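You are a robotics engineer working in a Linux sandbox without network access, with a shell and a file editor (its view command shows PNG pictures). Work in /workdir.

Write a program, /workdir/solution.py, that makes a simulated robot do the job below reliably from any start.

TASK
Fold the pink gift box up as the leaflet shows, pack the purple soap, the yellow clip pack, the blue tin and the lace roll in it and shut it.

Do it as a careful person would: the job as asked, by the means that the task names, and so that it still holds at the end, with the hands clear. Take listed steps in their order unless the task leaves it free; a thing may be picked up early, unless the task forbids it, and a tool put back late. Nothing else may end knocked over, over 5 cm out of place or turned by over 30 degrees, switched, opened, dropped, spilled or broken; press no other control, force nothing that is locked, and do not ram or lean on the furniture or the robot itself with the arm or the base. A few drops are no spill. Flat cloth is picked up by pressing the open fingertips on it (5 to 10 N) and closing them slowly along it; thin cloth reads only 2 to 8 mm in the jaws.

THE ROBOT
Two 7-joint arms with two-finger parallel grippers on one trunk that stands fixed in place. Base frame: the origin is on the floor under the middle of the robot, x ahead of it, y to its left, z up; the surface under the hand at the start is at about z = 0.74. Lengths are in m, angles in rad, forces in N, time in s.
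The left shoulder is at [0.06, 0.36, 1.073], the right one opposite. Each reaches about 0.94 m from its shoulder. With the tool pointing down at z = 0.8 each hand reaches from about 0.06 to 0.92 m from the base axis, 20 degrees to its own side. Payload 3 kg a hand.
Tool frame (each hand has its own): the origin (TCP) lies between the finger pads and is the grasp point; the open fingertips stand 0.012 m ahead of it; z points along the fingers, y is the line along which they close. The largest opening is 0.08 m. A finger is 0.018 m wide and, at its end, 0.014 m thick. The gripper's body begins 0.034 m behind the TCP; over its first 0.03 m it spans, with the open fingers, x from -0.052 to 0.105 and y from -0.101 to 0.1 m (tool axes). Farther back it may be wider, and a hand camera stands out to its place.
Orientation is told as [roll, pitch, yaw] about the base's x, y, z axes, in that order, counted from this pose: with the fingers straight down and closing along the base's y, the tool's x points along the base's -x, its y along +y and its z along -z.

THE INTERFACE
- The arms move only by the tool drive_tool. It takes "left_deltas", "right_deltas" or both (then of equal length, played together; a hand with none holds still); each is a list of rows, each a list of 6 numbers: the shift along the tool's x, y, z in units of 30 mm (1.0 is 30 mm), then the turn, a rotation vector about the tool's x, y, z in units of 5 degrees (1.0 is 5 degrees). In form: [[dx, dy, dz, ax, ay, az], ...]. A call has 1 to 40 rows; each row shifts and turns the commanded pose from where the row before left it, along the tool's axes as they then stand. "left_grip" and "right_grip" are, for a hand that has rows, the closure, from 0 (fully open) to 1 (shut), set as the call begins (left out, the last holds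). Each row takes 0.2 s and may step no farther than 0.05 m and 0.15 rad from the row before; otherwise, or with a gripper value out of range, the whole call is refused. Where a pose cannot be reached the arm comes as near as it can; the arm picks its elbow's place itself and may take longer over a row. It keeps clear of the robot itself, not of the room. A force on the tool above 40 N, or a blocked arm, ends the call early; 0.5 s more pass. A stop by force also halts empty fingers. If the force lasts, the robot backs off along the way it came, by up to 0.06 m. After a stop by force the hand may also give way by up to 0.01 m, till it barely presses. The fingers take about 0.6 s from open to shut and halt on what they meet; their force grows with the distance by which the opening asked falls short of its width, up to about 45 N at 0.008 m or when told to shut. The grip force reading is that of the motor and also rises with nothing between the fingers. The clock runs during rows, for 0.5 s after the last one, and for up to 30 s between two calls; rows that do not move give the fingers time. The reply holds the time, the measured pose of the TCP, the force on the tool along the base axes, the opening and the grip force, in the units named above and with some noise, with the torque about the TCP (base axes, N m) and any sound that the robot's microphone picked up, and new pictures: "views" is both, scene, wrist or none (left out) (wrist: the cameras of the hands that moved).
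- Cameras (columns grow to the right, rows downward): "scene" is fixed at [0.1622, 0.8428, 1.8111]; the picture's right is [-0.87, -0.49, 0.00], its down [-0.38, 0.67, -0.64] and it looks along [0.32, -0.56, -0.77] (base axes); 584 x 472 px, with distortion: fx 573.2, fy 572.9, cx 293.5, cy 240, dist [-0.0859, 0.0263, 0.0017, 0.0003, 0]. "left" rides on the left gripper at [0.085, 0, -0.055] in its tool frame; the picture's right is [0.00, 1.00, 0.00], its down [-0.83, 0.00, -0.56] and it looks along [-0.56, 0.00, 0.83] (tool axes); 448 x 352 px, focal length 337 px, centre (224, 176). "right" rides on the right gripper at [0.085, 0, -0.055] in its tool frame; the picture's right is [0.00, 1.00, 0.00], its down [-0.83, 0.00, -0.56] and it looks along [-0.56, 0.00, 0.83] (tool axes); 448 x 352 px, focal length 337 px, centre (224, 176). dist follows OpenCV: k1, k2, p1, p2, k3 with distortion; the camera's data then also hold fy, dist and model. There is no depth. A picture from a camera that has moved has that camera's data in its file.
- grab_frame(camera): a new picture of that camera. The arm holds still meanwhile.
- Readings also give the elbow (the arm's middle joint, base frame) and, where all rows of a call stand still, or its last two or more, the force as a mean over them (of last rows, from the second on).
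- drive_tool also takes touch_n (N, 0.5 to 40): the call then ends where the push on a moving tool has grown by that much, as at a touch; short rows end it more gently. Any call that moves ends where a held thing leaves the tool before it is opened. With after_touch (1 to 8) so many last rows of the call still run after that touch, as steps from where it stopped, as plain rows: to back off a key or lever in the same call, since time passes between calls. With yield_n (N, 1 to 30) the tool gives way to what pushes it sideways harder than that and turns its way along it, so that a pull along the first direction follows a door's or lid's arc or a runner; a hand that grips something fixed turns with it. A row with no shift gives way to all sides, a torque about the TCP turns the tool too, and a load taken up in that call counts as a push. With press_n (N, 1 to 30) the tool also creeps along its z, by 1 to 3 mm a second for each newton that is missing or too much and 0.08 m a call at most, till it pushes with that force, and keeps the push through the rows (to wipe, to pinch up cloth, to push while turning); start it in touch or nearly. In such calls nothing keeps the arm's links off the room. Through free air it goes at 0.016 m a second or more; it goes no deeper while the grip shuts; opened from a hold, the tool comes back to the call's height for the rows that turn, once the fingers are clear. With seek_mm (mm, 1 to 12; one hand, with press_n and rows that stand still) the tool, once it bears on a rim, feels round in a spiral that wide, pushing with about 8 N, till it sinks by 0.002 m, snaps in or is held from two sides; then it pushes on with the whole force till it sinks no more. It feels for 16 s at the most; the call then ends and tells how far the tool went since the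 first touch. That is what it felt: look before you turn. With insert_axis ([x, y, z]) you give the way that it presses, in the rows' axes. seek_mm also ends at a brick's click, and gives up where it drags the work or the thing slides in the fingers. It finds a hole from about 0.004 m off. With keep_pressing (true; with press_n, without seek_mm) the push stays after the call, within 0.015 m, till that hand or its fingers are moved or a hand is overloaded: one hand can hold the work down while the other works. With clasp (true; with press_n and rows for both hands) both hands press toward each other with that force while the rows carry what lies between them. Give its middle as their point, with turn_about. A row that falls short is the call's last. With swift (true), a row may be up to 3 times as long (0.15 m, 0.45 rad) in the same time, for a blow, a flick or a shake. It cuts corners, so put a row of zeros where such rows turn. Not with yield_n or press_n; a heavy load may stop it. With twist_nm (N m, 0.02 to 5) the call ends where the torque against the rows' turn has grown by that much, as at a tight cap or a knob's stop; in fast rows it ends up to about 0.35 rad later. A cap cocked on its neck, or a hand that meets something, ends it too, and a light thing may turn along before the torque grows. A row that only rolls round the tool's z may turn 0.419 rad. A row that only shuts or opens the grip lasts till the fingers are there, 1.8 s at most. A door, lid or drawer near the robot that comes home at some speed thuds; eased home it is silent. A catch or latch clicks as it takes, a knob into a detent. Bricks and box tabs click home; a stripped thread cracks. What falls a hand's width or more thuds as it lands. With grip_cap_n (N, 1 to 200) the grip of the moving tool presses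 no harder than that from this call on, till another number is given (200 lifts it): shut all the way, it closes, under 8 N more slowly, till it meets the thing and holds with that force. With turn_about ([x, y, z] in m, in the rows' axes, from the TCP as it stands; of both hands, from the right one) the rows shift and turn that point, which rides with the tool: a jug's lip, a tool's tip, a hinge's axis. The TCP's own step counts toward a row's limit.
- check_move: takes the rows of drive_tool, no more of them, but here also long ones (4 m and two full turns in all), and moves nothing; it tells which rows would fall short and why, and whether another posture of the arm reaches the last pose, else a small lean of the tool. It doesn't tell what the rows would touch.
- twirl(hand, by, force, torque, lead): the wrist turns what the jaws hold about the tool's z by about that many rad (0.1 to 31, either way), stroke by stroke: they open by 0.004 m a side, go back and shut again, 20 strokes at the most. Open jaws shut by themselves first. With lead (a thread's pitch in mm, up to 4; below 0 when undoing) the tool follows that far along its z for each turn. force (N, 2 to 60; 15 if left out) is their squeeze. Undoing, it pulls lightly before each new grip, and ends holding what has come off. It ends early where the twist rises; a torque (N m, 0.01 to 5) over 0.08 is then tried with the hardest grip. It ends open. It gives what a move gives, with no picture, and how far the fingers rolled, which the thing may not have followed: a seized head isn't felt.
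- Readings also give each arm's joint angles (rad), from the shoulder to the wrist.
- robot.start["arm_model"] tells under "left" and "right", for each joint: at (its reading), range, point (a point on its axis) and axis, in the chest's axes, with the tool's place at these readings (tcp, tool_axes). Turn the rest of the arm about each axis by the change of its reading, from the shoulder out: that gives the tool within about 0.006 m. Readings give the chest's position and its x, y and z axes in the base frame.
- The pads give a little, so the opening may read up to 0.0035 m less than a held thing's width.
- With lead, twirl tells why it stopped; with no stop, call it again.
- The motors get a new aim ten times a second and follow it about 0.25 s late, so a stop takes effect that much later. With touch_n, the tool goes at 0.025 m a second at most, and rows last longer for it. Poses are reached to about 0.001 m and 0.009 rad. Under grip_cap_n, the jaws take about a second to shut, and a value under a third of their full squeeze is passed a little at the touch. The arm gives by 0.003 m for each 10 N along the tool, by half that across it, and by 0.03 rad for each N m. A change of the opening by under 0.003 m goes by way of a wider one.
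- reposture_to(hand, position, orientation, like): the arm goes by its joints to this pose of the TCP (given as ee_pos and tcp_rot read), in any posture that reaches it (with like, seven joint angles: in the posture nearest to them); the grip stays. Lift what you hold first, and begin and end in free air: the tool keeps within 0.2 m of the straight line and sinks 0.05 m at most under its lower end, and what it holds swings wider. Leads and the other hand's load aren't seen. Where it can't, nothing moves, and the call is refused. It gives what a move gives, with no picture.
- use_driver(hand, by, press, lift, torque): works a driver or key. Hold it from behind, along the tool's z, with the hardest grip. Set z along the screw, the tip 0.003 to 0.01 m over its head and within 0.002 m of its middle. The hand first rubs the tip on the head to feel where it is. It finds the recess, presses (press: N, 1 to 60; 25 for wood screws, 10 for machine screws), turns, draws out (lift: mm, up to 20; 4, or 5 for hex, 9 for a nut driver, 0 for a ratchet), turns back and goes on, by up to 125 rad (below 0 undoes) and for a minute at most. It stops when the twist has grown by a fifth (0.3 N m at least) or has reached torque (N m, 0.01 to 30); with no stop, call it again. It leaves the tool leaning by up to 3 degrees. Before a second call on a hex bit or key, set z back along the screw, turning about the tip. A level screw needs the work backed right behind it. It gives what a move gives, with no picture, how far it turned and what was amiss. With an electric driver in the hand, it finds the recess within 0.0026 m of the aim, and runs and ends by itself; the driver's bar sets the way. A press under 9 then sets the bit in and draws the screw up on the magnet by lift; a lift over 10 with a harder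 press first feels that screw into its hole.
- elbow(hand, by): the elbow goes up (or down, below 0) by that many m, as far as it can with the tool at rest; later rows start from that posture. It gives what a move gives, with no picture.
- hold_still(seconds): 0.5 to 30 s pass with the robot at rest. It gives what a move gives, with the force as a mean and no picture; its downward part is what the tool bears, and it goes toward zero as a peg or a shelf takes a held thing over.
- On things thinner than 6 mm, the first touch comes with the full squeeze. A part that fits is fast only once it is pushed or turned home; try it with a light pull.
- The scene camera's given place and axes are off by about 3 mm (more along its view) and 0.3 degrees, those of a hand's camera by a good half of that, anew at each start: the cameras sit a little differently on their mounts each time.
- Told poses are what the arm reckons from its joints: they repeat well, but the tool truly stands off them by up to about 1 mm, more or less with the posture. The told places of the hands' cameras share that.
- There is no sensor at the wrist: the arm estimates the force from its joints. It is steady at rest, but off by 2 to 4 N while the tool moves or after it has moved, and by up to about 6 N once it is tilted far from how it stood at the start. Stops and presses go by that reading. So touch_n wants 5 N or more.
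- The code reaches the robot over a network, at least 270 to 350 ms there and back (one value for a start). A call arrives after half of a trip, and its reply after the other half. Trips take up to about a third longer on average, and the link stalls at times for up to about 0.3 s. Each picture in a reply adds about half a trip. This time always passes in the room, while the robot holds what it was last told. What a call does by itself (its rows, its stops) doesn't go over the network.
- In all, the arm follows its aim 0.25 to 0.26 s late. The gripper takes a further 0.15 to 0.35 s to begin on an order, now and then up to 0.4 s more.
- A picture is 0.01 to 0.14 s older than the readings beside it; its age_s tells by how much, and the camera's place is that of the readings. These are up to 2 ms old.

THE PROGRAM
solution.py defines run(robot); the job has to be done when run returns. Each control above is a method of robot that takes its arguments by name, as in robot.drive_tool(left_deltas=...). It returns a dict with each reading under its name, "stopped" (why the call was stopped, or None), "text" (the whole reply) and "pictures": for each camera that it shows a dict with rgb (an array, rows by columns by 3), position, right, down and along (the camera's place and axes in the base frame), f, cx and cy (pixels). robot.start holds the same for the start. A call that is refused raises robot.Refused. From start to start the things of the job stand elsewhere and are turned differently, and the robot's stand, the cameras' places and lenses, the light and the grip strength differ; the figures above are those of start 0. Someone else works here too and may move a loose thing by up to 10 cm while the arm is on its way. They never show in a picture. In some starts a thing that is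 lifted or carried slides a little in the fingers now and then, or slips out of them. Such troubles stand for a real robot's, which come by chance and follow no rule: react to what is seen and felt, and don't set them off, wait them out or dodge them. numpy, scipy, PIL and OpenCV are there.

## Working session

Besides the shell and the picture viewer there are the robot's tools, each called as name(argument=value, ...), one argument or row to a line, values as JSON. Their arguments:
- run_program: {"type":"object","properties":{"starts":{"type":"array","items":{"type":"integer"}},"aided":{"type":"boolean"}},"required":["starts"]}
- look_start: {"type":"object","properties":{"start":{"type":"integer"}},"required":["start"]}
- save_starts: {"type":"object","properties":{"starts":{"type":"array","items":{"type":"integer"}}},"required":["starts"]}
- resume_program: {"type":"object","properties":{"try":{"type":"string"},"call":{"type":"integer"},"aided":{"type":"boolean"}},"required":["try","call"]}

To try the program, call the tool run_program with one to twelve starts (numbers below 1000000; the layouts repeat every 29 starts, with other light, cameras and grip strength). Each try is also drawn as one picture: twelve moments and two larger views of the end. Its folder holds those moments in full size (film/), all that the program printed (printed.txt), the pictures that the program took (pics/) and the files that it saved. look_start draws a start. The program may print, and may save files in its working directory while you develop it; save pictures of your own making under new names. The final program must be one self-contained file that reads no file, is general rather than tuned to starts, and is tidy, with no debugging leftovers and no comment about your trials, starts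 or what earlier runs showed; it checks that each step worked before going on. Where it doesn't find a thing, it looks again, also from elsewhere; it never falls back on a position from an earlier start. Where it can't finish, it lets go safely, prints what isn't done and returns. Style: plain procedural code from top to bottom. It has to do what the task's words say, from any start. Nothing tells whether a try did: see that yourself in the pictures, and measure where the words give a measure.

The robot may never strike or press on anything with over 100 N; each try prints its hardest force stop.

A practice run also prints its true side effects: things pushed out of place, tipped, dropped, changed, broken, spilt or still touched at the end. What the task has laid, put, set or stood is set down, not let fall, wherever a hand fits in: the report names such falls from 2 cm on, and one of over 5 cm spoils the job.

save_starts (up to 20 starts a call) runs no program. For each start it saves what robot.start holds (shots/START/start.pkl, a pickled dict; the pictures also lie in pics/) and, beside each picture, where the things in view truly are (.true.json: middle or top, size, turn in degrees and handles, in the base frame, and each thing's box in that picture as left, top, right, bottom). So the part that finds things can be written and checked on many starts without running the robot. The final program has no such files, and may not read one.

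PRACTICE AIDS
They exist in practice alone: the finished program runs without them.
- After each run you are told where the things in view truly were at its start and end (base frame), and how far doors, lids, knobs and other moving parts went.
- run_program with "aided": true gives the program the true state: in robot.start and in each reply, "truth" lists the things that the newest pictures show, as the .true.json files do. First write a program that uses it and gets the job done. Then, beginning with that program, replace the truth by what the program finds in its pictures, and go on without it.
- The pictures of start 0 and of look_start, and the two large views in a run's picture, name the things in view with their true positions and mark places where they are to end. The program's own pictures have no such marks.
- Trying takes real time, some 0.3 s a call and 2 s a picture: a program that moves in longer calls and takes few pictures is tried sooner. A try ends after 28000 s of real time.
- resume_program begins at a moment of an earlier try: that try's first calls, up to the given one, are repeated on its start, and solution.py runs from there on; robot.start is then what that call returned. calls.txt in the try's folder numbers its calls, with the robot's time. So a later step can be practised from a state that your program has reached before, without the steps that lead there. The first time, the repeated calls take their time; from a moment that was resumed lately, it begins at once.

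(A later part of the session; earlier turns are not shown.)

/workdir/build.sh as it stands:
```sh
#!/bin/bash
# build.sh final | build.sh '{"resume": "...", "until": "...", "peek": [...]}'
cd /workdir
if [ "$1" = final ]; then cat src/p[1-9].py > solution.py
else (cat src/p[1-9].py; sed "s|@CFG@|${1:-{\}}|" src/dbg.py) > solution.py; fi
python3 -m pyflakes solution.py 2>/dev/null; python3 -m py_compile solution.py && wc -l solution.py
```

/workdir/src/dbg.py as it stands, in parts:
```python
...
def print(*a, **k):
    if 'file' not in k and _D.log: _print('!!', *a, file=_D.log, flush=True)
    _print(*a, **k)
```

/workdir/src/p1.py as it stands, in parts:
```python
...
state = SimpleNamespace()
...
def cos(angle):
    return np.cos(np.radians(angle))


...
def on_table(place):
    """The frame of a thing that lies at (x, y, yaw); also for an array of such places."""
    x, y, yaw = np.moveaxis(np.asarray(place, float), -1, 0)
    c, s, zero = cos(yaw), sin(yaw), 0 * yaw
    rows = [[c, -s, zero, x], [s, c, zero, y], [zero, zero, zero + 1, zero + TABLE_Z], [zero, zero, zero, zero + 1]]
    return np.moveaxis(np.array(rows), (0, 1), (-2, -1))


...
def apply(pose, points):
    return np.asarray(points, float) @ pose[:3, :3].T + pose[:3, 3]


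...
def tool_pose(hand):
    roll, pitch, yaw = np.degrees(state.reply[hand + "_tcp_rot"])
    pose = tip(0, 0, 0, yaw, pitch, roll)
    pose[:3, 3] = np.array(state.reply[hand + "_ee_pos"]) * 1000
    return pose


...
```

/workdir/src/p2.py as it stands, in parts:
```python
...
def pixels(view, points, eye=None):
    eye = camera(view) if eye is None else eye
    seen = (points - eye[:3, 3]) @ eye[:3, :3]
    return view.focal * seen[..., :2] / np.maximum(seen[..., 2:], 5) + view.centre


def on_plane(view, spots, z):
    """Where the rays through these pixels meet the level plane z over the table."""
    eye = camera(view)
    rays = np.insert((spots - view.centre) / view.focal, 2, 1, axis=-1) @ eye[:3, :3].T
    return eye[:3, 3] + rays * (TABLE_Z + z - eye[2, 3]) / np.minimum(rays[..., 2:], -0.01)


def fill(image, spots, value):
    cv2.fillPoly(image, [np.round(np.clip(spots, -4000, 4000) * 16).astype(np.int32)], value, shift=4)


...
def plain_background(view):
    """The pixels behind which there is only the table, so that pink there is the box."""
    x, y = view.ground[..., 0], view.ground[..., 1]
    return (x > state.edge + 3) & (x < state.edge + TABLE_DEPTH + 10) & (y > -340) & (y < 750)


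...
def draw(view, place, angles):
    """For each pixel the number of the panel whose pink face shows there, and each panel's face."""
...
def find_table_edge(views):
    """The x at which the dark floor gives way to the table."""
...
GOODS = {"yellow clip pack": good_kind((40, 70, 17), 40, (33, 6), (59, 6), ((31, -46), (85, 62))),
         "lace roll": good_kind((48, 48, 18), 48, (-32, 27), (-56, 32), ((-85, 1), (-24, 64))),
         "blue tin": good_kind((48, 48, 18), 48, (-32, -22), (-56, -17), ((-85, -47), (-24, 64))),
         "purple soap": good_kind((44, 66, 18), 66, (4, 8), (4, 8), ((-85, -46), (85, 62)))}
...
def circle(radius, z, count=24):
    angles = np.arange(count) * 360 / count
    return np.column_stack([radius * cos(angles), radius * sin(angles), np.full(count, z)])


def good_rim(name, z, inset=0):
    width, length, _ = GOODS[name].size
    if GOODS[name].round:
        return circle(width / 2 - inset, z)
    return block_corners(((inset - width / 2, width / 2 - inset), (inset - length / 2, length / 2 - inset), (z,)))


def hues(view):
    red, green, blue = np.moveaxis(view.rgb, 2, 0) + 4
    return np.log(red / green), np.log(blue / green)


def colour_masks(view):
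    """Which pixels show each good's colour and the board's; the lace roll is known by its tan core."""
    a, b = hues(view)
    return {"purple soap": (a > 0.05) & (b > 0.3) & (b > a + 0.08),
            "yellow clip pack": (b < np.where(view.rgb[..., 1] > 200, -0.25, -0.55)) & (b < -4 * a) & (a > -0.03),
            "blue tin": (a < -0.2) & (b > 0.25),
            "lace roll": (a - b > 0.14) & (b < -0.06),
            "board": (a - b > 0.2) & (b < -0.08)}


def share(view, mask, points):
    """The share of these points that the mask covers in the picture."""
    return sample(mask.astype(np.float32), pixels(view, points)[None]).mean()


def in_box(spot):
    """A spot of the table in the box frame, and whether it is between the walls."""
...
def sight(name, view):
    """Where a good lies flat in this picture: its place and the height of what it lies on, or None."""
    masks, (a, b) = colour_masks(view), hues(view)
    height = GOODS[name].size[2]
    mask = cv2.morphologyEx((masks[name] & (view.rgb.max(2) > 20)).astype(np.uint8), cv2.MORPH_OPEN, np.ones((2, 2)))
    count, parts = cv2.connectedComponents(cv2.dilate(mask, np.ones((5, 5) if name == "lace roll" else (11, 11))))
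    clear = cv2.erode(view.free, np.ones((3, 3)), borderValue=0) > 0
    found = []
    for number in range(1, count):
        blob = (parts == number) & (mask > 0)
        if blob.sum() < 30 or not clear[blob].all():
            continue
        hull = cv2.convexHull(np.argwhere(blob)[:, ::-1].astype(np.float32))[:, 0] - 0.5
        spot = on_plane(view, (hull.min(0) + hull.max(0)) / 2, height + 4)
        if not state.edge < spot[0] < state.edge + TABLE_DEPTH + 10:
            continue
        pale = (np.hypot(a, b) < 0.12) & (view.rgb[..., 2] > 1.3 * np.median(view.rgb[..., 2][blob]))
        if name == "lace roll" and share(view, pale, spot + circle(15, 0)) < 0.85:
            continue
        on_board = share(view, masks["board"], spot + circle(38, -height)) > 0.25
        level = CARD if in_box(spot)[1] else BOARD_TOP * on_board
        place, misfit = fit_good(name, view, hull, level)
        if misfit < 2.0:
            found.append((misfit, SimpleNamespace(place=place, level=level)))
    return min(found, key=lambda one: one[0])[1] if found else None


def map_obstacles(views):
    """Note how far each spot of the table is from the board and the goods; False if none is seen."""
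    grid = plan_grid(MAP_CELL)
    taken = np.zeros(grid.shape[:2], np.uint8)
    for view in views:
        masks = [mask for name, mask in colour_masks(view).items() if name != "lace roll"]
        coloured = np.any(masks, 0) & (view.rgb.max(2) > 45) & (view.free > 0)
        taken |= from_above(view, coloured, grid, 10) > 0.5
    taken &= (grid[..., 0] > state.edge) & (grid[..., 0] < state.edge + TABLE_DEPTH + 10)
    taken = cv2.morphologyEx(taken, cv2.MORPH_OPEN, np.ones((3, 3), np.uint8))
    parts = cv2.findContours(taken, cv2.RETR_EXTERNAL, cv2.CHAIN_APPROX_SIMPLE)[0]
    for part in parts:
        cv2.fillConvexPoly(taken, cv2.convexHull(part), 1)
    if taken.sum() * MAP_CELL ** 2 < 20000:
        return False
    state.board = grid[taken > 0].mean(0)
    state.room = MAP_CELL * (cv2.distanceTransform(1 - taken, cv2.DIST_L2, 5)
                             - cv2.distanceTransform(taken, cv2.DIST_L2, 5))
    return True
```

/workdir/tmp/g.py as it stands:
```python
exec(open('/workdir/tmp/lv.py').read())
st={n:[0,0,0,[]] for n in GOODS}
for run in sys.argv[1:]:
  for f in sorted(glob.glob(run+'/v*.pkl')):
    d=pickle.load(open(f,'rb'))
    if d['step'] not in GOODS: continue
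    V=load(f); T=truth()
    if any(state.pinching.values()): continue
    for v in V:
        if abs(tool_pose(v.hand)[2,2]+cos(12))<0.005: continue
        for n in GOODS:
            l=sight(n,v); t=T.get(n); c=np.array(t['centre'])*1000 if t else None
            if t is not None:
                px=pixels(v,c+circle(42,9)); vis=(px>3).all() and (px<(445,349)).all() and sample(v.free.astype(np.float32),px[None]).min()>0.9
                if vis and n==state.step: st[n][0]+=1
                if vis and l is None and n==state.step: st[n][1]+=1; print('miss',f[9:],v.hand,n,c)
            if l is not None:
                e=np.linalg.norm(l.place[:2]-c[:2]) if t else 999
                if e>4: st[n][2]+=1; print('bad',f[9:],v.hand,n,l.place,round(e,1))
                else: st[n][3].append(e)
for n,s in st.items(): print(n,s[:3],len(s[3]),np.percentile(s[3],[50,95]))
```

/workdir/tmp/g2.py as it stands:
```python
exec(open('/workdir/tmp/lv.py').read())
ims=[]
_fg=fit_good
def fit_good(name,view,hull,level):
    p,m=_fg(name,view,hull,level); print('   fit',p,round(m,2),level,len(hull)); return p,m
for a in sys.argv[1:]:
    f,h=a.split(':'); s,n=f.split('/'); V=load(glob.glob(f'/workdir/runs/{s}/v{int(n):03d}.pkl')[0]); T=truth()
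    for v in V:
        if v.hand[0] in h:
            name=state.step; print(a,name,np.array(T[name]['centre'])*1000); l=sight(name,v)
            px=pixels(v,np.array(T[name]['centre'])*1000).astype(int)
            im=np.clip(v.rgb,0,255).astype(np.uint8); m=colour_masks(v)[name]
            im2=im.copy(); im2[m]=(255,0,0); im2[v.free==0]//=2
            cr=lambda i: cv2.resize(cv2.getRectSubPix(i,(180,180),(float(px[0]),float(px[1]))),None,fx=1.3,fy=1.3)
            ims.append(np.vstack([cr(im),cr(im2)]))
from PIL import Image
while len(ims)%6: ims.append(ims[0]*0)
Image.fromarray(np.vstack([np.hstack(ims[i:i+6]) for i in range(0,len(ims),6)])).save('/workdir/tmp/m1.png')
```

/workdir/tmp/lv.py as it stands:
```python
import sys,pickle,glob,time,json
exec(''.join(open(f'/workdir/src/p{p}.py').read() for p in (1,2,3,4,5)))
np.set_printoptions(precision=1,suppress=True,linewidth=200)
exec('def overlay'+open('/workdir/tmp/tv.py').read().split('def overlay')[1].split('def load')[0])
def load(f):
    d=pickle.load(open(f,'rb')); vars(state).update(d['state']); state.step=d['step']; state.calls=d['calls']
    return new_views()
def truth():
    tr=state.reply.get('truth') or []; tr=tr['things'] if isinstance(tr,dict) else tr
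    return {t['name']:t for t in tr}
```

View /workdir/tmp/m1.png

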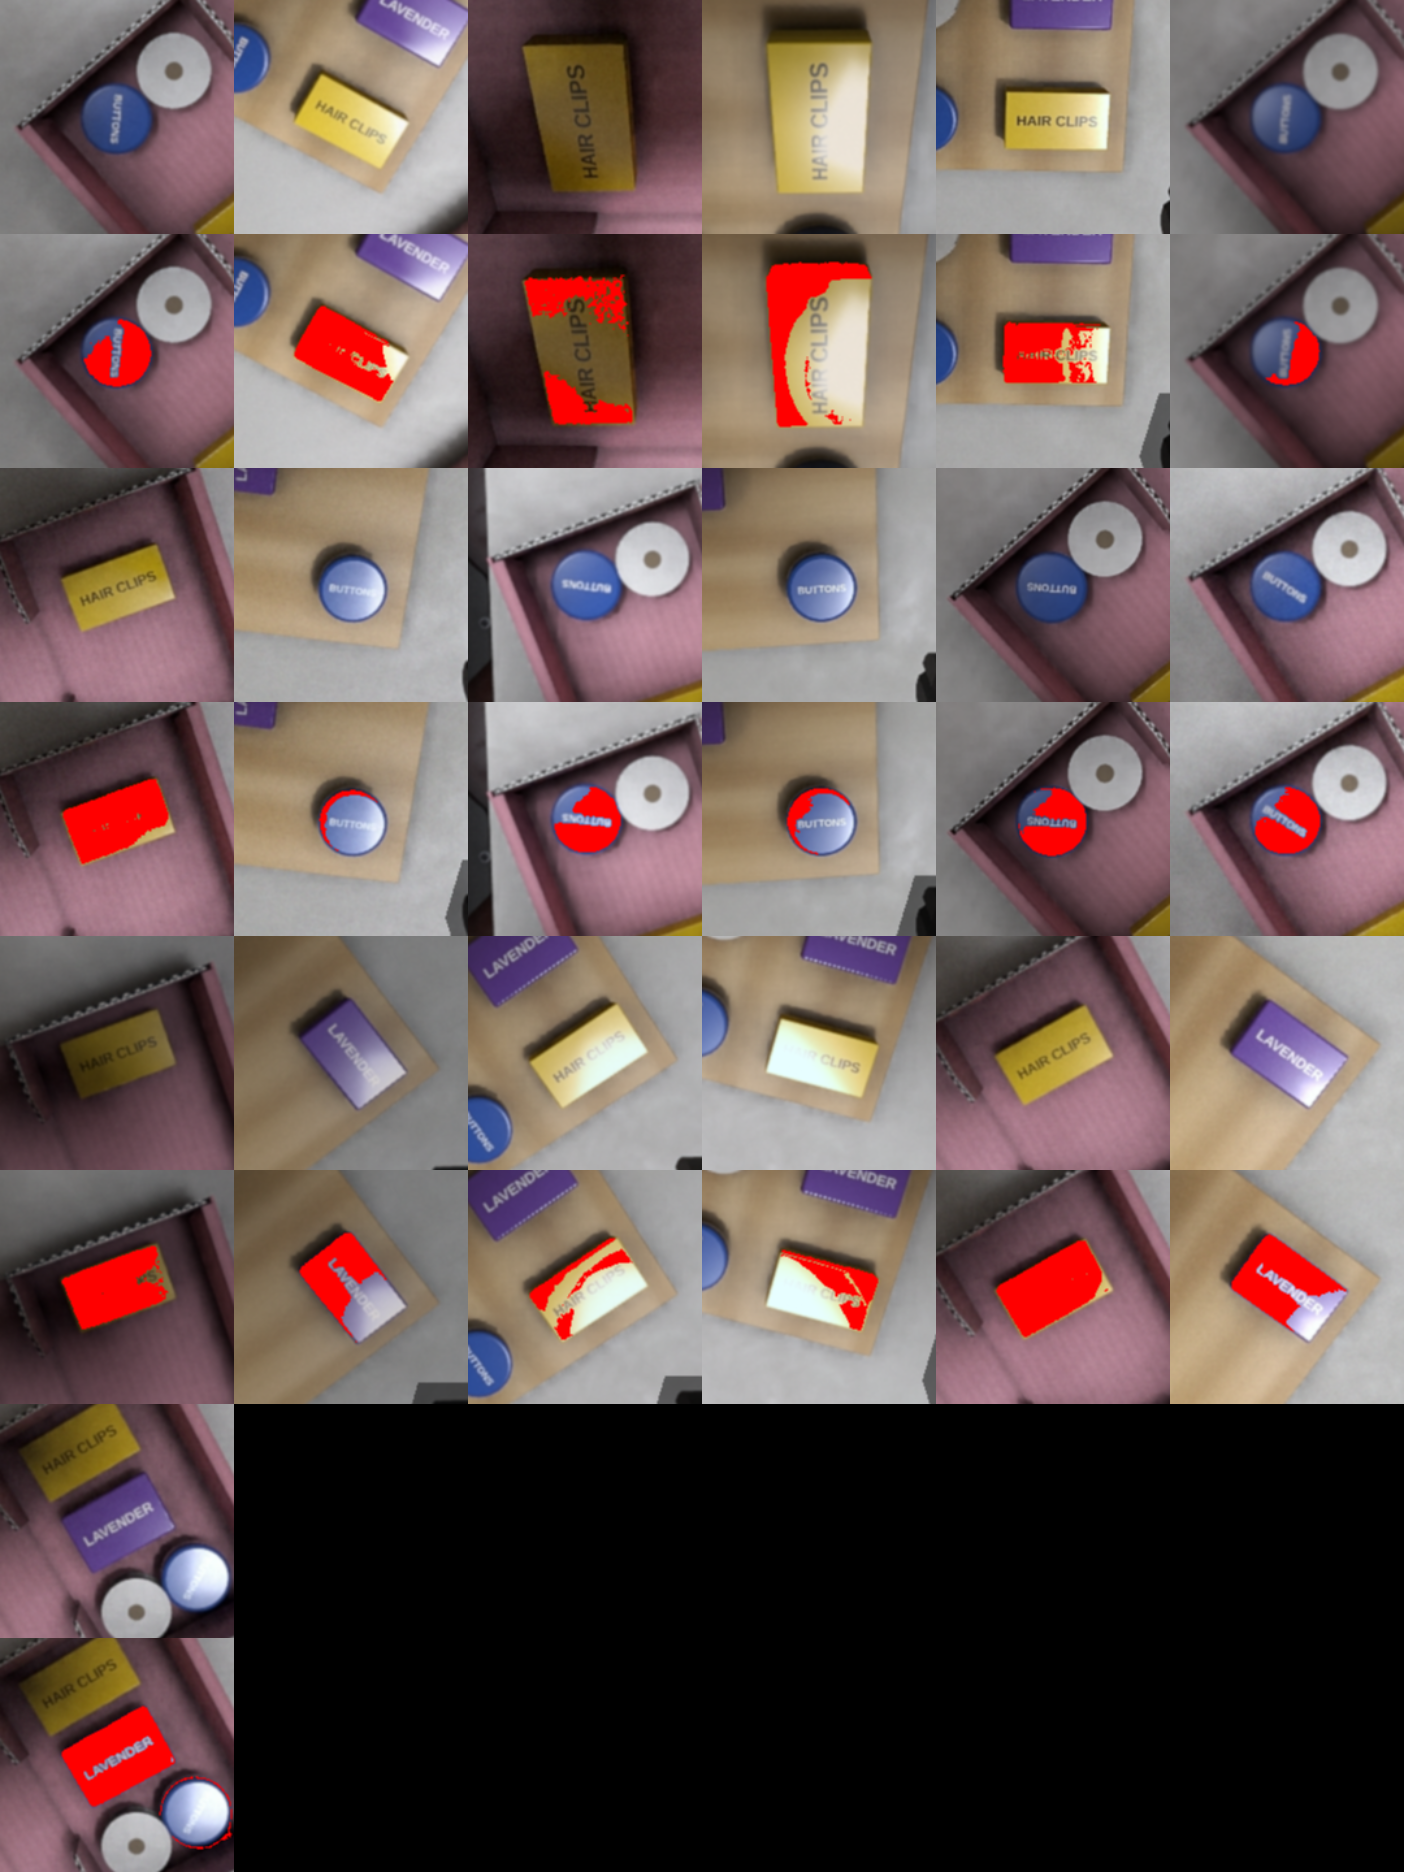

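```bash
cd /workdir && cat > tmp/g3.py <<'E'
exec(open('/workdir/tmp/lv.py').read())
S={n:[] for n in [*GOODS,'board','pink','table']}
for run in sys.argv[1:]:
  for f in sorted(glob.glob(run+'/v*.pkl')):
    d=pickle.load(open(f,'rb'))
    if d['step'] not in GOODS: continue
    V=load(f); T=truth()
    if any(state.pinching.values()): continue
    for v in V:
        if abs(tool_pose(v.hand)[2,2]+cos(12))<0.005: continue
        allm=np.zeros(v.free.shape,np.uint8)
        for n in GOODS:
            t=T.get(n)
            if not t: continue
            c=np.array(t['centre'])*1000; P=on_table((c[0],c[1],t['yaw'])); z=c[2]-740+9
            m=np.zeros(v.free.shape,np.uint8); fill(m,cv2.convexHull(pixels(v,apply(P,good_rim(n,z,3))).astype(np.float32))[:,0],1)
            fill(allm,cv2.convexHull(pixels(v,apply(P,np.vstack([good_rim(n,z,-4),good_rim(n,z-18,-4)]))).astype(np.float32))[:,0],1)
            if (v.free[m>0]>0).all() and m.sum()>200: S[n].append(v.rgb[m>0][::7])
        t=T.get('board of goods')
        if t:
            c=np.array(t['centre'])*1000; m=np.zeros(v.free.shape,np.uint8); fill(m,pixels(v,c+circle(78,4)),1); m=(m>0)&(allm==0)&(v.free>0)
            if m.sum()>200: S['board'].append(v.rgb[m][::17])
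        lab=draw(v,state.place,state.angles)[0]; m=(cv2.erode((lab>=0).astype(np.uint8),np.ones((7,7)))>0)&(allm==0)&(v.free>0)
        if m.sum()>200: S['pink'].append(v.rgb[m][::37])
        m=(cv2.erode((lab==-1).astype(np.uint8),np.ones((9,9)))>0)&plain_background(v)&(v.free>0)&(np.linalg.norm(v.ground[...,:2]-state.board,axis=2)>150)
        if m.sum()>200: S['table'].append(v.rgb[m][::67])
pickle.dump(S,open('/workdir/tmp/hue.pkl','wb'))
E
python3 tmp/g3.py runs/077_start{0,7,20,2,22,3,9,14,23,17} runs/076_start{1,4,8,12,15}; cat > tmp/g4.py <<'E'
import pickle,numpy as np,cv2
from PIL import Image
S=pickle.load(open('/workdir/tmp/hue.pkl','rb')); np.set_printoptions(precision=2,suppress=True,linewidth=200)
im=np.zeros((900,1440,3),np.uint8)
col={'yellow clip pack':(255,255,0),'lace roll':(200,200,200),'blue tin':(60,120,255),'purple soap':(200,60,255),'board':(255,128,0),'pink':(255,120,160),'table':(0,255,0)}
for n in ['table','lace roll','pink','board','yellow clip pack','blue tin','purple soap']:
    p=np.vstack(S[n]).astype(np.float32); h=cv2.cvtColor(p[None],cv2.COLOR_RGB2HSV)[0]
    print(n,len(p),'hue',np.percentile(h[:,0],[0.5,2,10,50,90,98,99.5]),'sat',np.percentile(h[:,1],[0.5,2,10,50,90,98,99.5]))
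    for a in h[np.random.permutation(len(h))[:30000]]:
        im[int(np.clip(450-a[1]*450,0,449)),int(a[0]*4)%1440]=col[n]
        if a[1]>.15: im[int(np.clip(899-a[2]*1.5,450,899)),int(a[0]*4)%1440]=col[n]
for x in range(0,360,20): cv2.putText(im,str(x),(x*4,445),0,.45,(255,255,255)); im[:,x*4]=np.maximum(im[:,x*4],40)
Image.fromarray(im).save('/workdir/tmp/m1.png')
E
python3 tmp/g4.py
```

```text
table 184947 hue [  1.89   6.45  20.81 100.65 305.59 352.13 358.09] sat [0.   0.   0.   0.01 0.08 0.13 0.15]
lace roll 55360 hue [  1.61   5.63  22.59 229.94 310.96 352.59 358.1 ] sat [0.   0.   0.01 0.02 0.07 0.25 0.29]
pink 234447 hue [  1.42 335.81 338.91 342.69 352.64 357.02 358.97] sat [0.23 0.24 0.25 0.29 0.44 0.54 0.64]
board 145226 hue [30.68 31.69 32.98 34.59 36.35 37.39 38.14] sat [0.23 0.25 0.29 0.37 0.45 0.49 0.51]
yellow clip pack 114343 hue [ 34.69  37.78  42.46  46.45  49.26  50.69 200.79] sat [0.07 0.09 0.6  0.83 0.95 0.97 0.98]
blue tin 59109 hue [175.35 218.69 220.69 222.7  226.2  230.64 238.17] sat [0.04 0.1  0.22 0.66 0.76 0.8  0.82]
purple soap 89985 hue [198.44 251.28 259.23 263.29 267.15 272.25 287.85] sat [0.02 0.08 0.19 0.54 0.59 0.61 0.62]
```

View /workdir/tmp/m1.png

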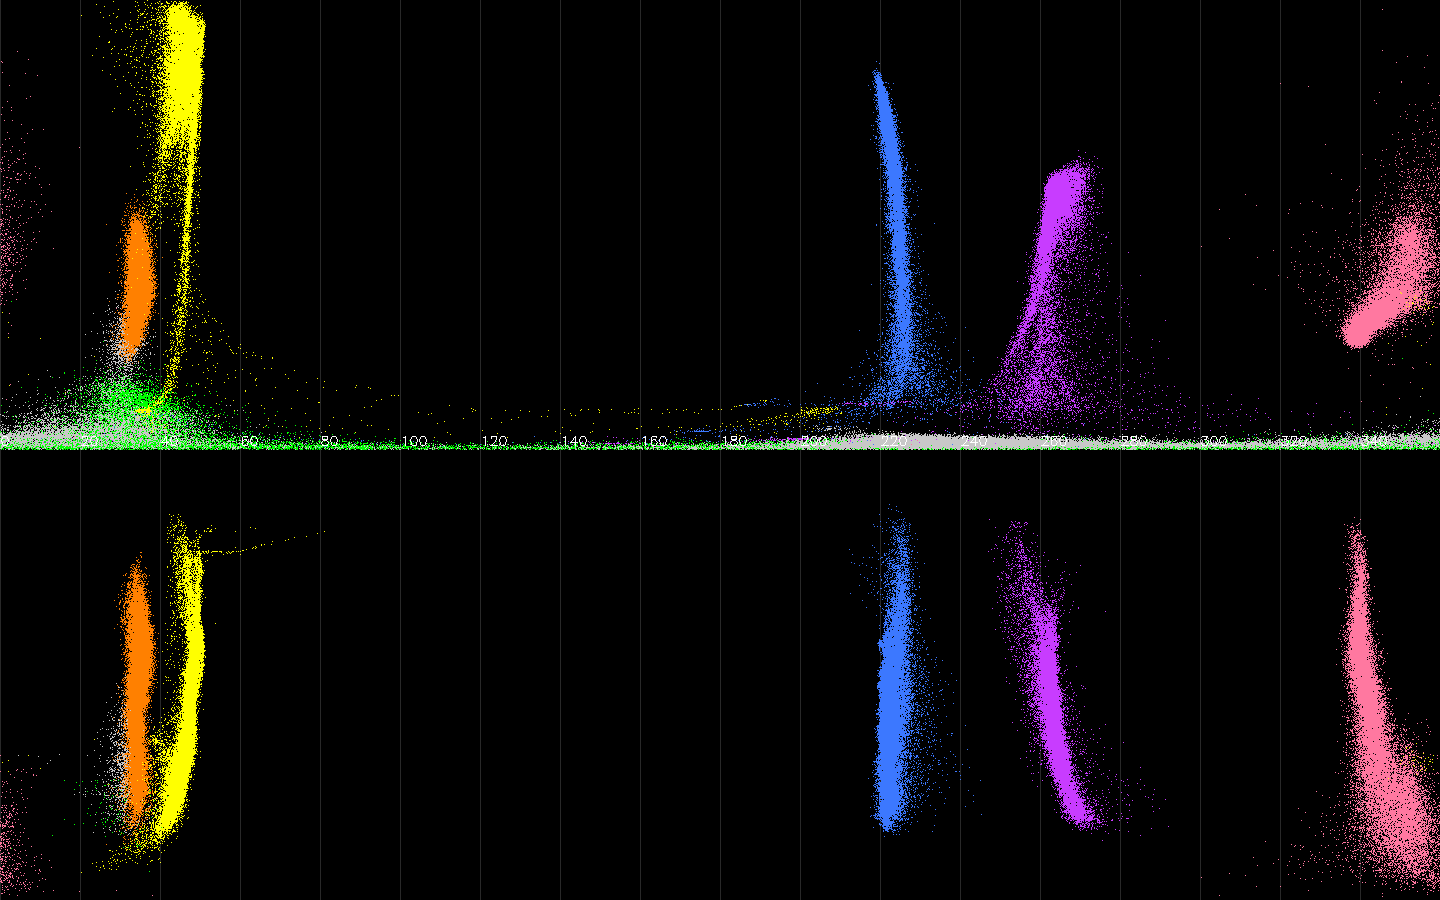

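```bash
cd /workdir && python3 - <<'E'
p='src/p2.py'; s=open(p).read()
a=s.index("def hues(view):"); b=s.index("def share(view")
s=s[:a]+'''def colour_masks(view):
    """Which pixels show each good's colour and the board's; the lace roll is known by its tan core.

    Glare makes a colour paler, but leaves its hue.
    """
    hue, saturation, value = np.moveaxis(cv2.cvtColor(view.rgb, cv2.COLOR_RGB2HSV), 2, 0)

    def coloured(low, high, least):
        return (hue > low) & (hue < high) & (saturation > least + 3 / (value + 1))

    return {"purple soap": coloured(245, 290, 0.12), "blue tin": coloured(205, 242, 0.12),
            "yellow clip pack": coloured(41, 70, 0.16) | coloured(28, 70, 0.58),
            "lace roll": coloured(12, 50, 0.12), "board": coloured(22, 50, 0.18), "white": saturation < 0.13}


'''+s[b:]
s=s.replace("""    masks, (a, b) = colour_masks(view), hues(view)
    height = GOODS[name].size[2]
    mask = cv2.morphologyEx((masks[name] & (view.rgb.max(2) > 20)).astype(np.uint8), cv2.MORPH_OPEN, np.ones((2, 2)))
""","""    masks, height = colour_masks(view), GOODS[name].size[2]
    mask = cv2.morphologyEx((masks[name] & (view.rgb.max(2) > 20)).astype(np.uint8), cv2.MORPH_OPEN, np.ones((3, 3)))
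""")
s=s.replace("[:, 0] - 0.5\n        spot = on_plane(view, (hull.min(0) + hull.max(0)) / 2, height + 4)","[:, 0]\n        spot = on_plane(view, (hull.min(0) + hull.max(0)) / 2, height + 4)")
s=s.replace("""pale = (np.hypot(a, b) < 0.12) & (view""","""pale = masks["white"] & (view""")
s=s.replace("""if name != "lace roll"]
        coloured""","""if name not in ("lace roll", "white")]
        coloured""")
open(p,'w').write(s)
E
python3 tmp/g.py runs/077_start{0,7,20,2,22,3,9,14,23,17} runs/076_start{1,4,8,12,15} | cut -c1-90 | tee tmp/g.out | tail -30
```

```text
miss start22/v047.pkl left lace roll [521. 139. 752.]
miss start4/v060.pkl right purple soap [ 542. -148.  757.]
miss start8/v042.pkl right yellow clip pack [441. -89. 756.]
miss start8/v044.pkl right yellow clip pack [441. -89. 756.]
miss start12/v053.pkl right purple soap [ 550. -137.  757.]
yellow clip pack [85, 2, 0] 199 [0.8 1.8]
lace roll [67, 1, 0] 167 [0.7 1.7]
blue tin [78, 0, 0] 166 [1.  2.1]
purple soap [55, 2, 0] 123 [0.9 1.8]
```

```bash
cd /workdir && cat > tmp/g5.py <<'E'
exec(open('/workdir/tmp/lv.py').read())
for run in sys.argv[1:]:
    V=load(run+'/v001.pkl'); T=truth(); state.edge=find_table_edge(V); ok=map_obstacles(V)
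    t=T.get('board of goods'); 
    print(run[5:],ok,(state.room<=0).sum()*16, cv2.connectedComponents((state.room<=0).astype(np.uint8))[0]-1, (state.board-np.array(t['centre'][:2])*1000) if t else None)
E
python3 tmp/g5.py runs/077_start* runs/076_start{1,4,8,12,15}; python3 tmp/g2.py 077_start22/47:l 076_start4/60:r 076_start12/53:r 076_start8/42:r
```

```text
077_start0 True 36048 1 [-0.3 -3.5]
077_start14 True 36064 1 None
077_start17 True 36672 1 [1.7 5.1]
077_start2 True 36256 1 [-0.8  2. ]
077_start20 True 36384 1 [-1.7 -4.3]
077_start22 True 36112 1 [-1.4  6.6]
077_start23 True 36608 1 [1.7 2.6]
077_start26 True 37024 1 [-0.8 -9.3]
077_start3 True 34288 1 [1.1 8.8]
077_start5 True 36384 1 [-2.4  7.5]
077_start7 True 35248 1 [-0.4 -0.7]
077_start9 True 37200 1 [1.2 5.4]
076_start1 True 35600 1 [-5.2  4.1]
076_start4 True 35472 1 [1.  2.3]
076_start8 True 36112 1 [-1.8  0.7]
076_start12 True 35600 1 [-1.3  2.7]
076_start15 True 35584 1 [-1.3 -2.5]
077_start22/47:l lace roll [521. 139. 752.]
076_start4/60:r purple soap [ 542. -148.  757.]
   fit [ 543.4 -148.9   38.3] 4.19 8.0 17
076_start12/53:r purple soap [ 550. -137.  757.]
   fit [ 550.8 -137.4   54.5] 2.38 8.0 25
076_start8/42:r yellow clip pack [441. -89. 756.]
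   fit [442.7 -88.9 129.1] 3.3 8.0 19
```

View /workdir/tmp/m1.png

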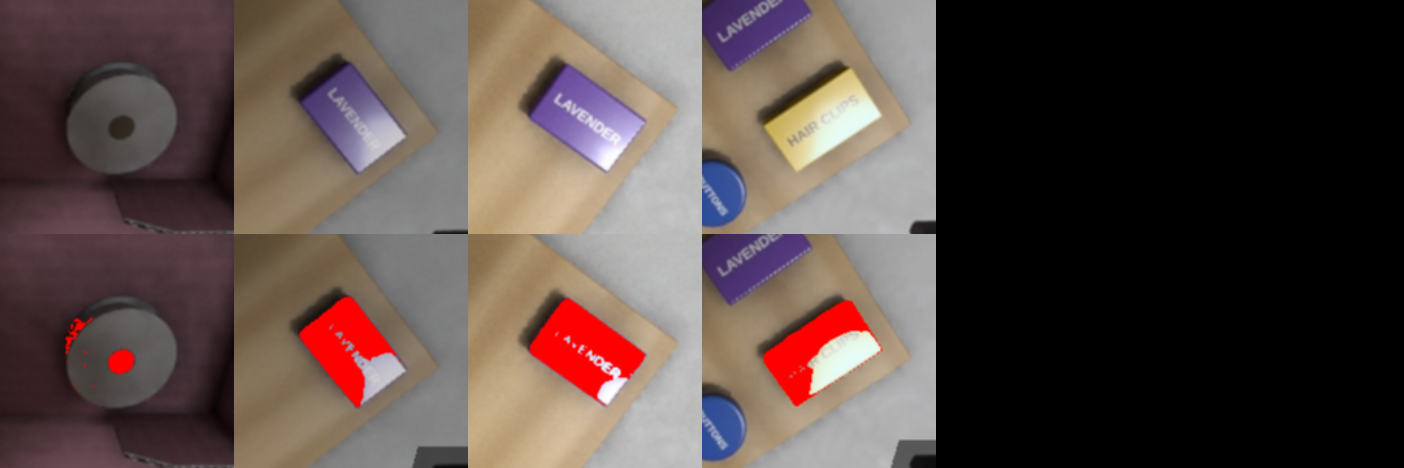

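```bash
cd /workdir && sed -i 's|"white": saturation < 0.13}|"white": ~coloured(-1, 361, 0.13)}|' src/p2.py && python3 tmp/g.py runs/077_start{22,23} | tail -6 && ./build.sh '{"tries":3}'
```

```text
yellow clip pack [11, 0, 0] 30 [0.8 1.4]
lace roll [10, 0, 0] 23 [0.4 1.2]
blue tin [12, 0, 0] 21 [0.9 2.3]
purple soap [8, 0, 0] 17 [0.6 1.3]
1855 solution.py
```

run_program(
  starts=[6,10,11,13,16,18,19,21,24,25,27,28],
  aided=true,
)

```text
start 6: the program crashed; ended at 684 s after 240 calls; force stops 0; side effects: none; picture: runs/080_start6/film.png
truly, at the start (base frame, m): pink gift box middle [0.417, 0.019, 0.741], turned -61.0 degrees; purple soap middle [0.442, -0.229, 0.757], turned -53.0 degrees; pink gift box inside top [0.418, 0.02, 0.743], turned -61.0 degrees; yellow clip pack middle [0.493, -0.296, 0.756], turned -53.0 degrees; blue tin middle [0.42, -0.351, 0.757], turned -53.0 degrees; lace roll middle [0.369, -0.283, 0.757], turned -53.0 degrees; pink gift box right back ear middle [0.552, -0.039, 0.741], turned to 0.0 degrees (shut 90.0, open 0.0); pink gift box right lid wing middle [0.625, 0.013, 0.741], turned to 0.0 degrees (shut 90.0, open 0.0); board of goods middle [0.433, -0.288, 0.744], turned -53.0 degrees; pink gift box right side middle [0.472, -0.083, 0.741], turned to 0.0 degrees (shut 90.0, open 0.0); pink gift box lid middle [0.572, 0.104, 0.741], turned to -0.0 degrees (shut 90.0, open 0.0); pink gift box back wall middle [0.497, 0.063, 0.741], turned to -0.0 degrees (shut 90.0, open 0.0); box leaflet middle [0.873, 0.019, 0.873], turned -93.0 degrees; pink gift box lid flap middle [0.644, 0.143, 0.741], turned to 0.0 degrees (shut 90.0, open 0.0); pink gift box right front ear middle [0.391, -0.127, 0.741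], turned to -0.0 degrees (shut 90.0, open 0.0); pink gift box left lid wing middle [0.525, 0.198, 0.741], turned to 0.0 degrees (shut 90.0, open 0.0)
truly, at the end (base frame, m): pink gift box middle [0.478, 0.144, 0.741], turned -49.0 degrees; purple soap middle [0.442, -0.229, 0.757], turned -53.0 degrees; pink gift box inside top [0.479, 0.145, 0.743], turned -49.0 degrees; lace roll middle [0.369, -0.283, 0.757], turned -53.0 degrees; pink gift box left lid wing middle [0.52, 0.311, 0.828], turned to 51.6 degrees (shut 90.0, open 0.0); pink gift box lid flap middle [0.612, 0.26, 0.869], turned to 102.9 degrees (shut 90.0, open 0.0); pink gift box lid middle [0.59, 0.241, 0.816], turned to 0.7 degrees (shut 90.0, open 0.0); pink gift box right side middle [0.538, 0.075, 0.766], turned to 89.9 degrees (shut 90.0, open 0.0); pink gift box right front ear middle [0.47, 0.056, 0.766], turned to 89.6 degrees (shut 90.0, open 0.0); pink gift box wall top middle [0.43, 0.103, 0.791], turned to 81.6 degrees (shut 90.0, open 0.0); pink gift box right lid wing middle [0.649, 0.162, 0.828], turned to 52.4 degrees (shut 90.0, open 0.0); pink gift box left back ear middle [0.484, 0.234, 0.766], turned to 88.5 degrees (shut 90.0, open 0.0); pink gift box right back ear middle [0.568, 0.137, 0.766], turned to 89.3 degrees (shut 90.0, open 0.0); pink gift box inner wall middle [0.433, 0.105, 0.767], turned to 97.4 degrees (shut 90.0, open 0.0); pink gift box front wall middle [0.427, 0.1, 0.766], turned to 89.5 degrees (shut 90.0, open 0.0); pink gift box back wall middle [0.542, 0.2, 0.758], turned to 41.8 degrees (shut 90.0, open 0.0)
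truly, parts that move: pink gift box right back ear turns from 90 (shut) to 0 (open) degrees: 0 at the start, -4.3 to 151.3 on the way, 89.3 at the end; pink gift box right lid wing turns from 90 (shut) to 0 (open) degrees: 0 at the start, 0 to 98.2 on the way, 52.4 at the end; pink gift box right side turns from 90 (shut) to 0 (open) degrees: 0 at the start, 0 to 136.6 on the way, 89.9 at the end; pink gift box lid turns from 90 (shut) to 0 (open) degrees: -0 at the start, -0.1 to 6 on the way, 0.7 at the end; pink gift box back wall turns from 90 (shut) to 0 (open) degrees: -0 at the start, -0.6 to 41.8 on the way, 41.8 at the end; pink gift box lid flap turns from 90 (shut) to 0 (open) degrees: 0 at the start, 0 to 172 on the way, 102.9 at the end; pink gift box right front ear turns from 90 (shut) to 0 (open) degrees: -0 at the start, -4.3 to 151.4 on the way, 89.6 at the end; pink gift box left lid wing turns from 90 (shut) to 0 (open) degrees: 0 at the start, -0.1 to 96.1 on the way, 51.6 at the end
Traceback (most recent call last):
  File "solution.py", line 1742, in run
    job()
    ~~~^^
  File "solution.py", line 1842, in pack_goods
    if 'purple soap' not in _D.done: _pack_goods()
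                                     ~~~~~~~~~~~^^
  File "solution.py", line 1616, in pack_goods
    pack(name)
    ~~~~^^^^^^
  File "solution.py", line 1832, in wrapped
    out = fn(*a, **k); _D.done.append(n)
  File "solution.py", line 1589, in pack
    lying = find(name)
  File "solution.py", line 1817, in find
    l = _find(name); t = _D.T.get(name); sp, ins = in_box(l.place)
  File "solution.py", line 1437, in find
    if name in inspect(where, viewpoint):
               ~~~~~~~^^^^^^^^^^^^^^^^^^
  File "solution.py", line 1419, in inspect
    hand, pose = viewpoints(spot)[viewpoint]
                 ~~~~~~~~~~^^^^^^
  File "solution.py", line 1413, in viewpoints
    options.sort(key=lambda one: hand_trouble(one[0], one[2][None]) + 0.03 * abs(wrap(one[1] + 90 * SIDE_OF[one[0]])))
    ~~~~~~~~~~~~^^^^^^^^^^^^^^^^^^^^^^^^^^^^^^^^^^^^^^^^^^^^^^^^^^^^^^^^^^^^^^^^^^^^^^^^^^^^^^^^^^^^^^^^^^^^^^^^^^^^^^
  File "solution.py", line 1413, in <lambda>
    options.sort(key=lambda one: hand_trouble(one[0], one[2][None]) + 0.03 * abs(wrap(one[1] + 90 * SIDE_OF[one[0]])))
                                 ~~~~~~~~~~~~^^^^^^^^^^^^^^^^^^^^^^
  File "solution.py", line 915, in hand_trouble
    + 2 * excess((40 - room_at(tips)) * (height < 35)))
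                       ~~~~~~~^^^^^^
  File "solution.py", line 882, in room_at
    return sample(state.room, np.clip(cells, 0, np.array(state.room.shape[::-1]) - 1))
  File "solution.py", line 405, in sample
    return cv2.remap(image, spots.astype(np.float32), None, cv2.INTER_LINEAR, borderValue=0)
           ~~~~~~~~~^^^^^^^^^^^^^^^^^^^^^^^^^^^^^^^^^^^^^^^^^^^^^^^^^^^^^^^^^^^^^^^^^^^^^^^^
cv2.error: OpenCV(4.12.0) /io/opencv/modules/imgproc/src/imgwarp.cpp:1821: error: (-215:Assertion failed) ((map1.type() == CV_32FC2 || map1.type() == CV_16SC2) && map2.empty()) || (map1.type() == CV_32FC1 && map2.type() == CV_32FC1) in function 'remap'

start 10: the program crashed; ended at 696 s after 241 calls; force stops 0; side effects: none; picture: runs/080_start10/film.png
truly, at the start (base frame, m): pink gift box middle [0.468, 0.231, 0.741], turned -75.0 degrees; purple soap middle [0.567, -0.197, 0.757], turned -132.0 degrees; pink gift box inside top [0.47, 0.232, 0.743], turned -75.0 degrees; yellow clip pack middle [0.51, -0.259, 0.756], turned -132.0 degrees; blue tin middle [0.443, -0.198, 0.757], turned -132.0 degrees; lace roll middle [0.499, -0.136, 0.757], turned -132.0 degrees; pink gift box back wall middle [0.556, 0.255, 0.741], turned to -0.0 degrees (shut 90.0, open 0.0); pink gift box lid middle [0.64, 0.277, 0.741], turned to -0.0 degrees (shut 90.0, open 0.0); board of goods middle [0.507, -0.199, 0.744], turned -132.0 degrees; pink gift box right back ear middle [0.586, 0.143, 0.741], turned to 0.0 degrees (shut 90.0, open 0.0); pink gift box left back ear middle [0.526, 0.367, 0.741], turned to 0.0 degrees (shut 90.0, open 0.0); pink gift box right lid wing middle [0.669, 0.176, 0.741], turned to 0.0 degrees (shut 90.0, open 0.0); pink gift box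 left lid wing middle [0.615, 0.379, 0.741], turned to 0.0 degrees (shut 90.0, open 0.0); pink gift box right side middle [0.498, 0.119, 0.741], turned to 0.0 degrees (shut 90.0, open 0.0); pink gift box left side middle [0.438, 0.344, 0.741], turned to 0.0 degrees (shut 90.0, open 0.0); pink gift box lid flap middle [0.718, 0.298, 0.741], turned to 0.0 degrees (shut 90.0, open 0.0)
truly, at the end (base frame, m): pink gift box middle [0.472, 0.134, 0.741], turned -50.0 degrees; pink gift box inside top [0.473, 0.135, 0.743], turned -50.0 degrees; yellow clip pack middle [0.51, -0.259, 0.756], turned -132.0 degrees; pink gift box left lid wing middle [0.521, 0.304, 0.822], turned to 51.6 degrees (shut 90.0, open 0.0); pink gift box lid flap middle [0.615, 0.255, 0.86], turned to 102.8 degrees (shut 90.0, open 0.0); pink gift box lid middle [0.59, 0.233, 0.809], turned to 0.6 degrees (shut 90.0, open 0.0); pink gift box right side middle [0.531, 0.064, 0.766], turned to 89.6 degrees (shut 90.0, open 0.0); pink gift box right front ear middle [0.464, 0.046, 0.766], turned to 89.6 degrees (shut 90.0, open 0.0); pink gift box wall top middle [0.423, 0.093, 0.791], turned to 81.2 degrees (shut 90.0, open 0.0); pink gift box right back ear middle [0.562, 0.126, 0.766], turned to 88.7 degrees (shut 90.0, open 0.0); pink gift box right lid wing middle [0.648, 0.154, 0.822], turned to 51.7 degrees (shut 90.0, open 0.0); pink gift box inner wall middle [0.426, 0.096, 0.767], turned to 97.9 degrees (shut 90.0, open 0.0); pink gift box left back ear middle [0.48, 0.224, 0.766], turned to 88.2 degrees (shut 90.0, open 0.0); pink gift box front wall middle [0.421, 0.091, 0.766], turned to 89.5 degrees (shut 90.0, open 0.0); pink gift box back wall middle [0.538, 0.19, 0.756], turned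 to 37.4 degrees (shut 90.0, open 0.0); pink gift box left side middle [0.413, 0.204, 0.766], turned to 89.6 degrees (shut 90.0, open 0.0)
truly, parts that move: pink gift box back wall turns from 90 (shut) to 0 (open) degrees: -0 at the start, -0.7 to 37.4 on the way, 37.4 at the end; pink gift box lid turns from 90 (shut) to 0 (open) degrees: -0 at the start, -0 to 8.2 on the way, 0.6 at the end; pink gift box right back ear turns from 90 (shut) to 0 (open) degrees: 0 at the start, -1 to 149.8 on the way, 88.7 at the end; pink gift box left back ear turns from 90 (shut) to 0 (open) degrees: 0 at the start, -1.6 to 148.9 on the way, 88.2 at the end; pink gift box right lid wing turns from 90 (shut) to 0 (open) degrees: 0 at the start, 0 to 97.3 on the way, 51.7 at the end; pink gift box left lid wing turns from 90 (shut) to 0 (open) degrees: 0 at the start, 0 to 95.6 on the way, 51.6 at the end; pink gift box right side turns from 90 (shut) to 0 (open) degrees: 0 at the start, 0 to 134.7 on the way, 89.6 at the end; pink gift box left side turns from 90 (shut) to 0 (open) degrees: 0 at the start, 0 to 135.1 on the way, 89.6 at the end
Traceback (most recent call last):
  File "solution.py", line 1742, in run
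    job()
    ~~~^^
  File "solution.py", line 1842, in pack_goods
    if 'purple soap' not in _D.done: _pack_goods()
                                     ~~~~~~~~~~~^^
  File "solution.py", line 1616, in pack_goods
    pack(name)
    ~~~~^^^^^^
  File "solution.py", line 1832, in wrapped
    out = fn(*a, **k); _D.done.append(n)
  File "solution.py", line 1589, in pack
    lying = find(name)
  File "solution.py", line 1817, in find
    l = _find(name); t = _D.T.get(name); sp, ins = in_box(l.place)
  File "solution.py", line 1437, in find
    if name in inspect(where, viewpoint):
               ~~~~~~~^^^^^^^^^^^^^^^^^^
  File "solution.py", line 1419, in inspect
    hand, pose = viewpoints(spot)[viewpoint]
                 ~~~~~~~~~~^^^^^^
  File "solution.py", line 1413, in viewpoints
    options.sort(key=lambda one: hand_trouble(one[0], one[2][None]) + 0.03 * abs(wrap(one[1] + 90 * SIDE_OF[one[0]])))
    ~~~~~~~~~~~~^^^^^^^^^^^^^^^^^^^^^^^^^^^^^^^^^^^^^^^^^^^^^^^^^^^^^^^^^^^^^^^^^^^^^^^^^^^^^^^^^^^^^^^^^^^^^^^^^^^^^^
  File "solution.py", line 1413, in <lambda>
    options.sort(key=lambda one: hand_trouble(one[0], one[2][None]) + 0.03 * abs(wrap(one[1] + 90 * SIDE_OF[one[0]])))
                                 ~~~~~~~~~~~~^^^^^^^^^^^^^^^^^^^^^^
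  File "solution.py", line 915, in hand_trouble
    + 2 * excess((40 - room_at(tips)) * (height < 35)))
                       ~~~~~~~^^^^^^
  File "solution.py", line 882, in room_at
    return sample(state.room, np.clip(cells, 0, np.array(state.room.shape[::-1]) - 1))
  File "solution.py", line 405, in sample
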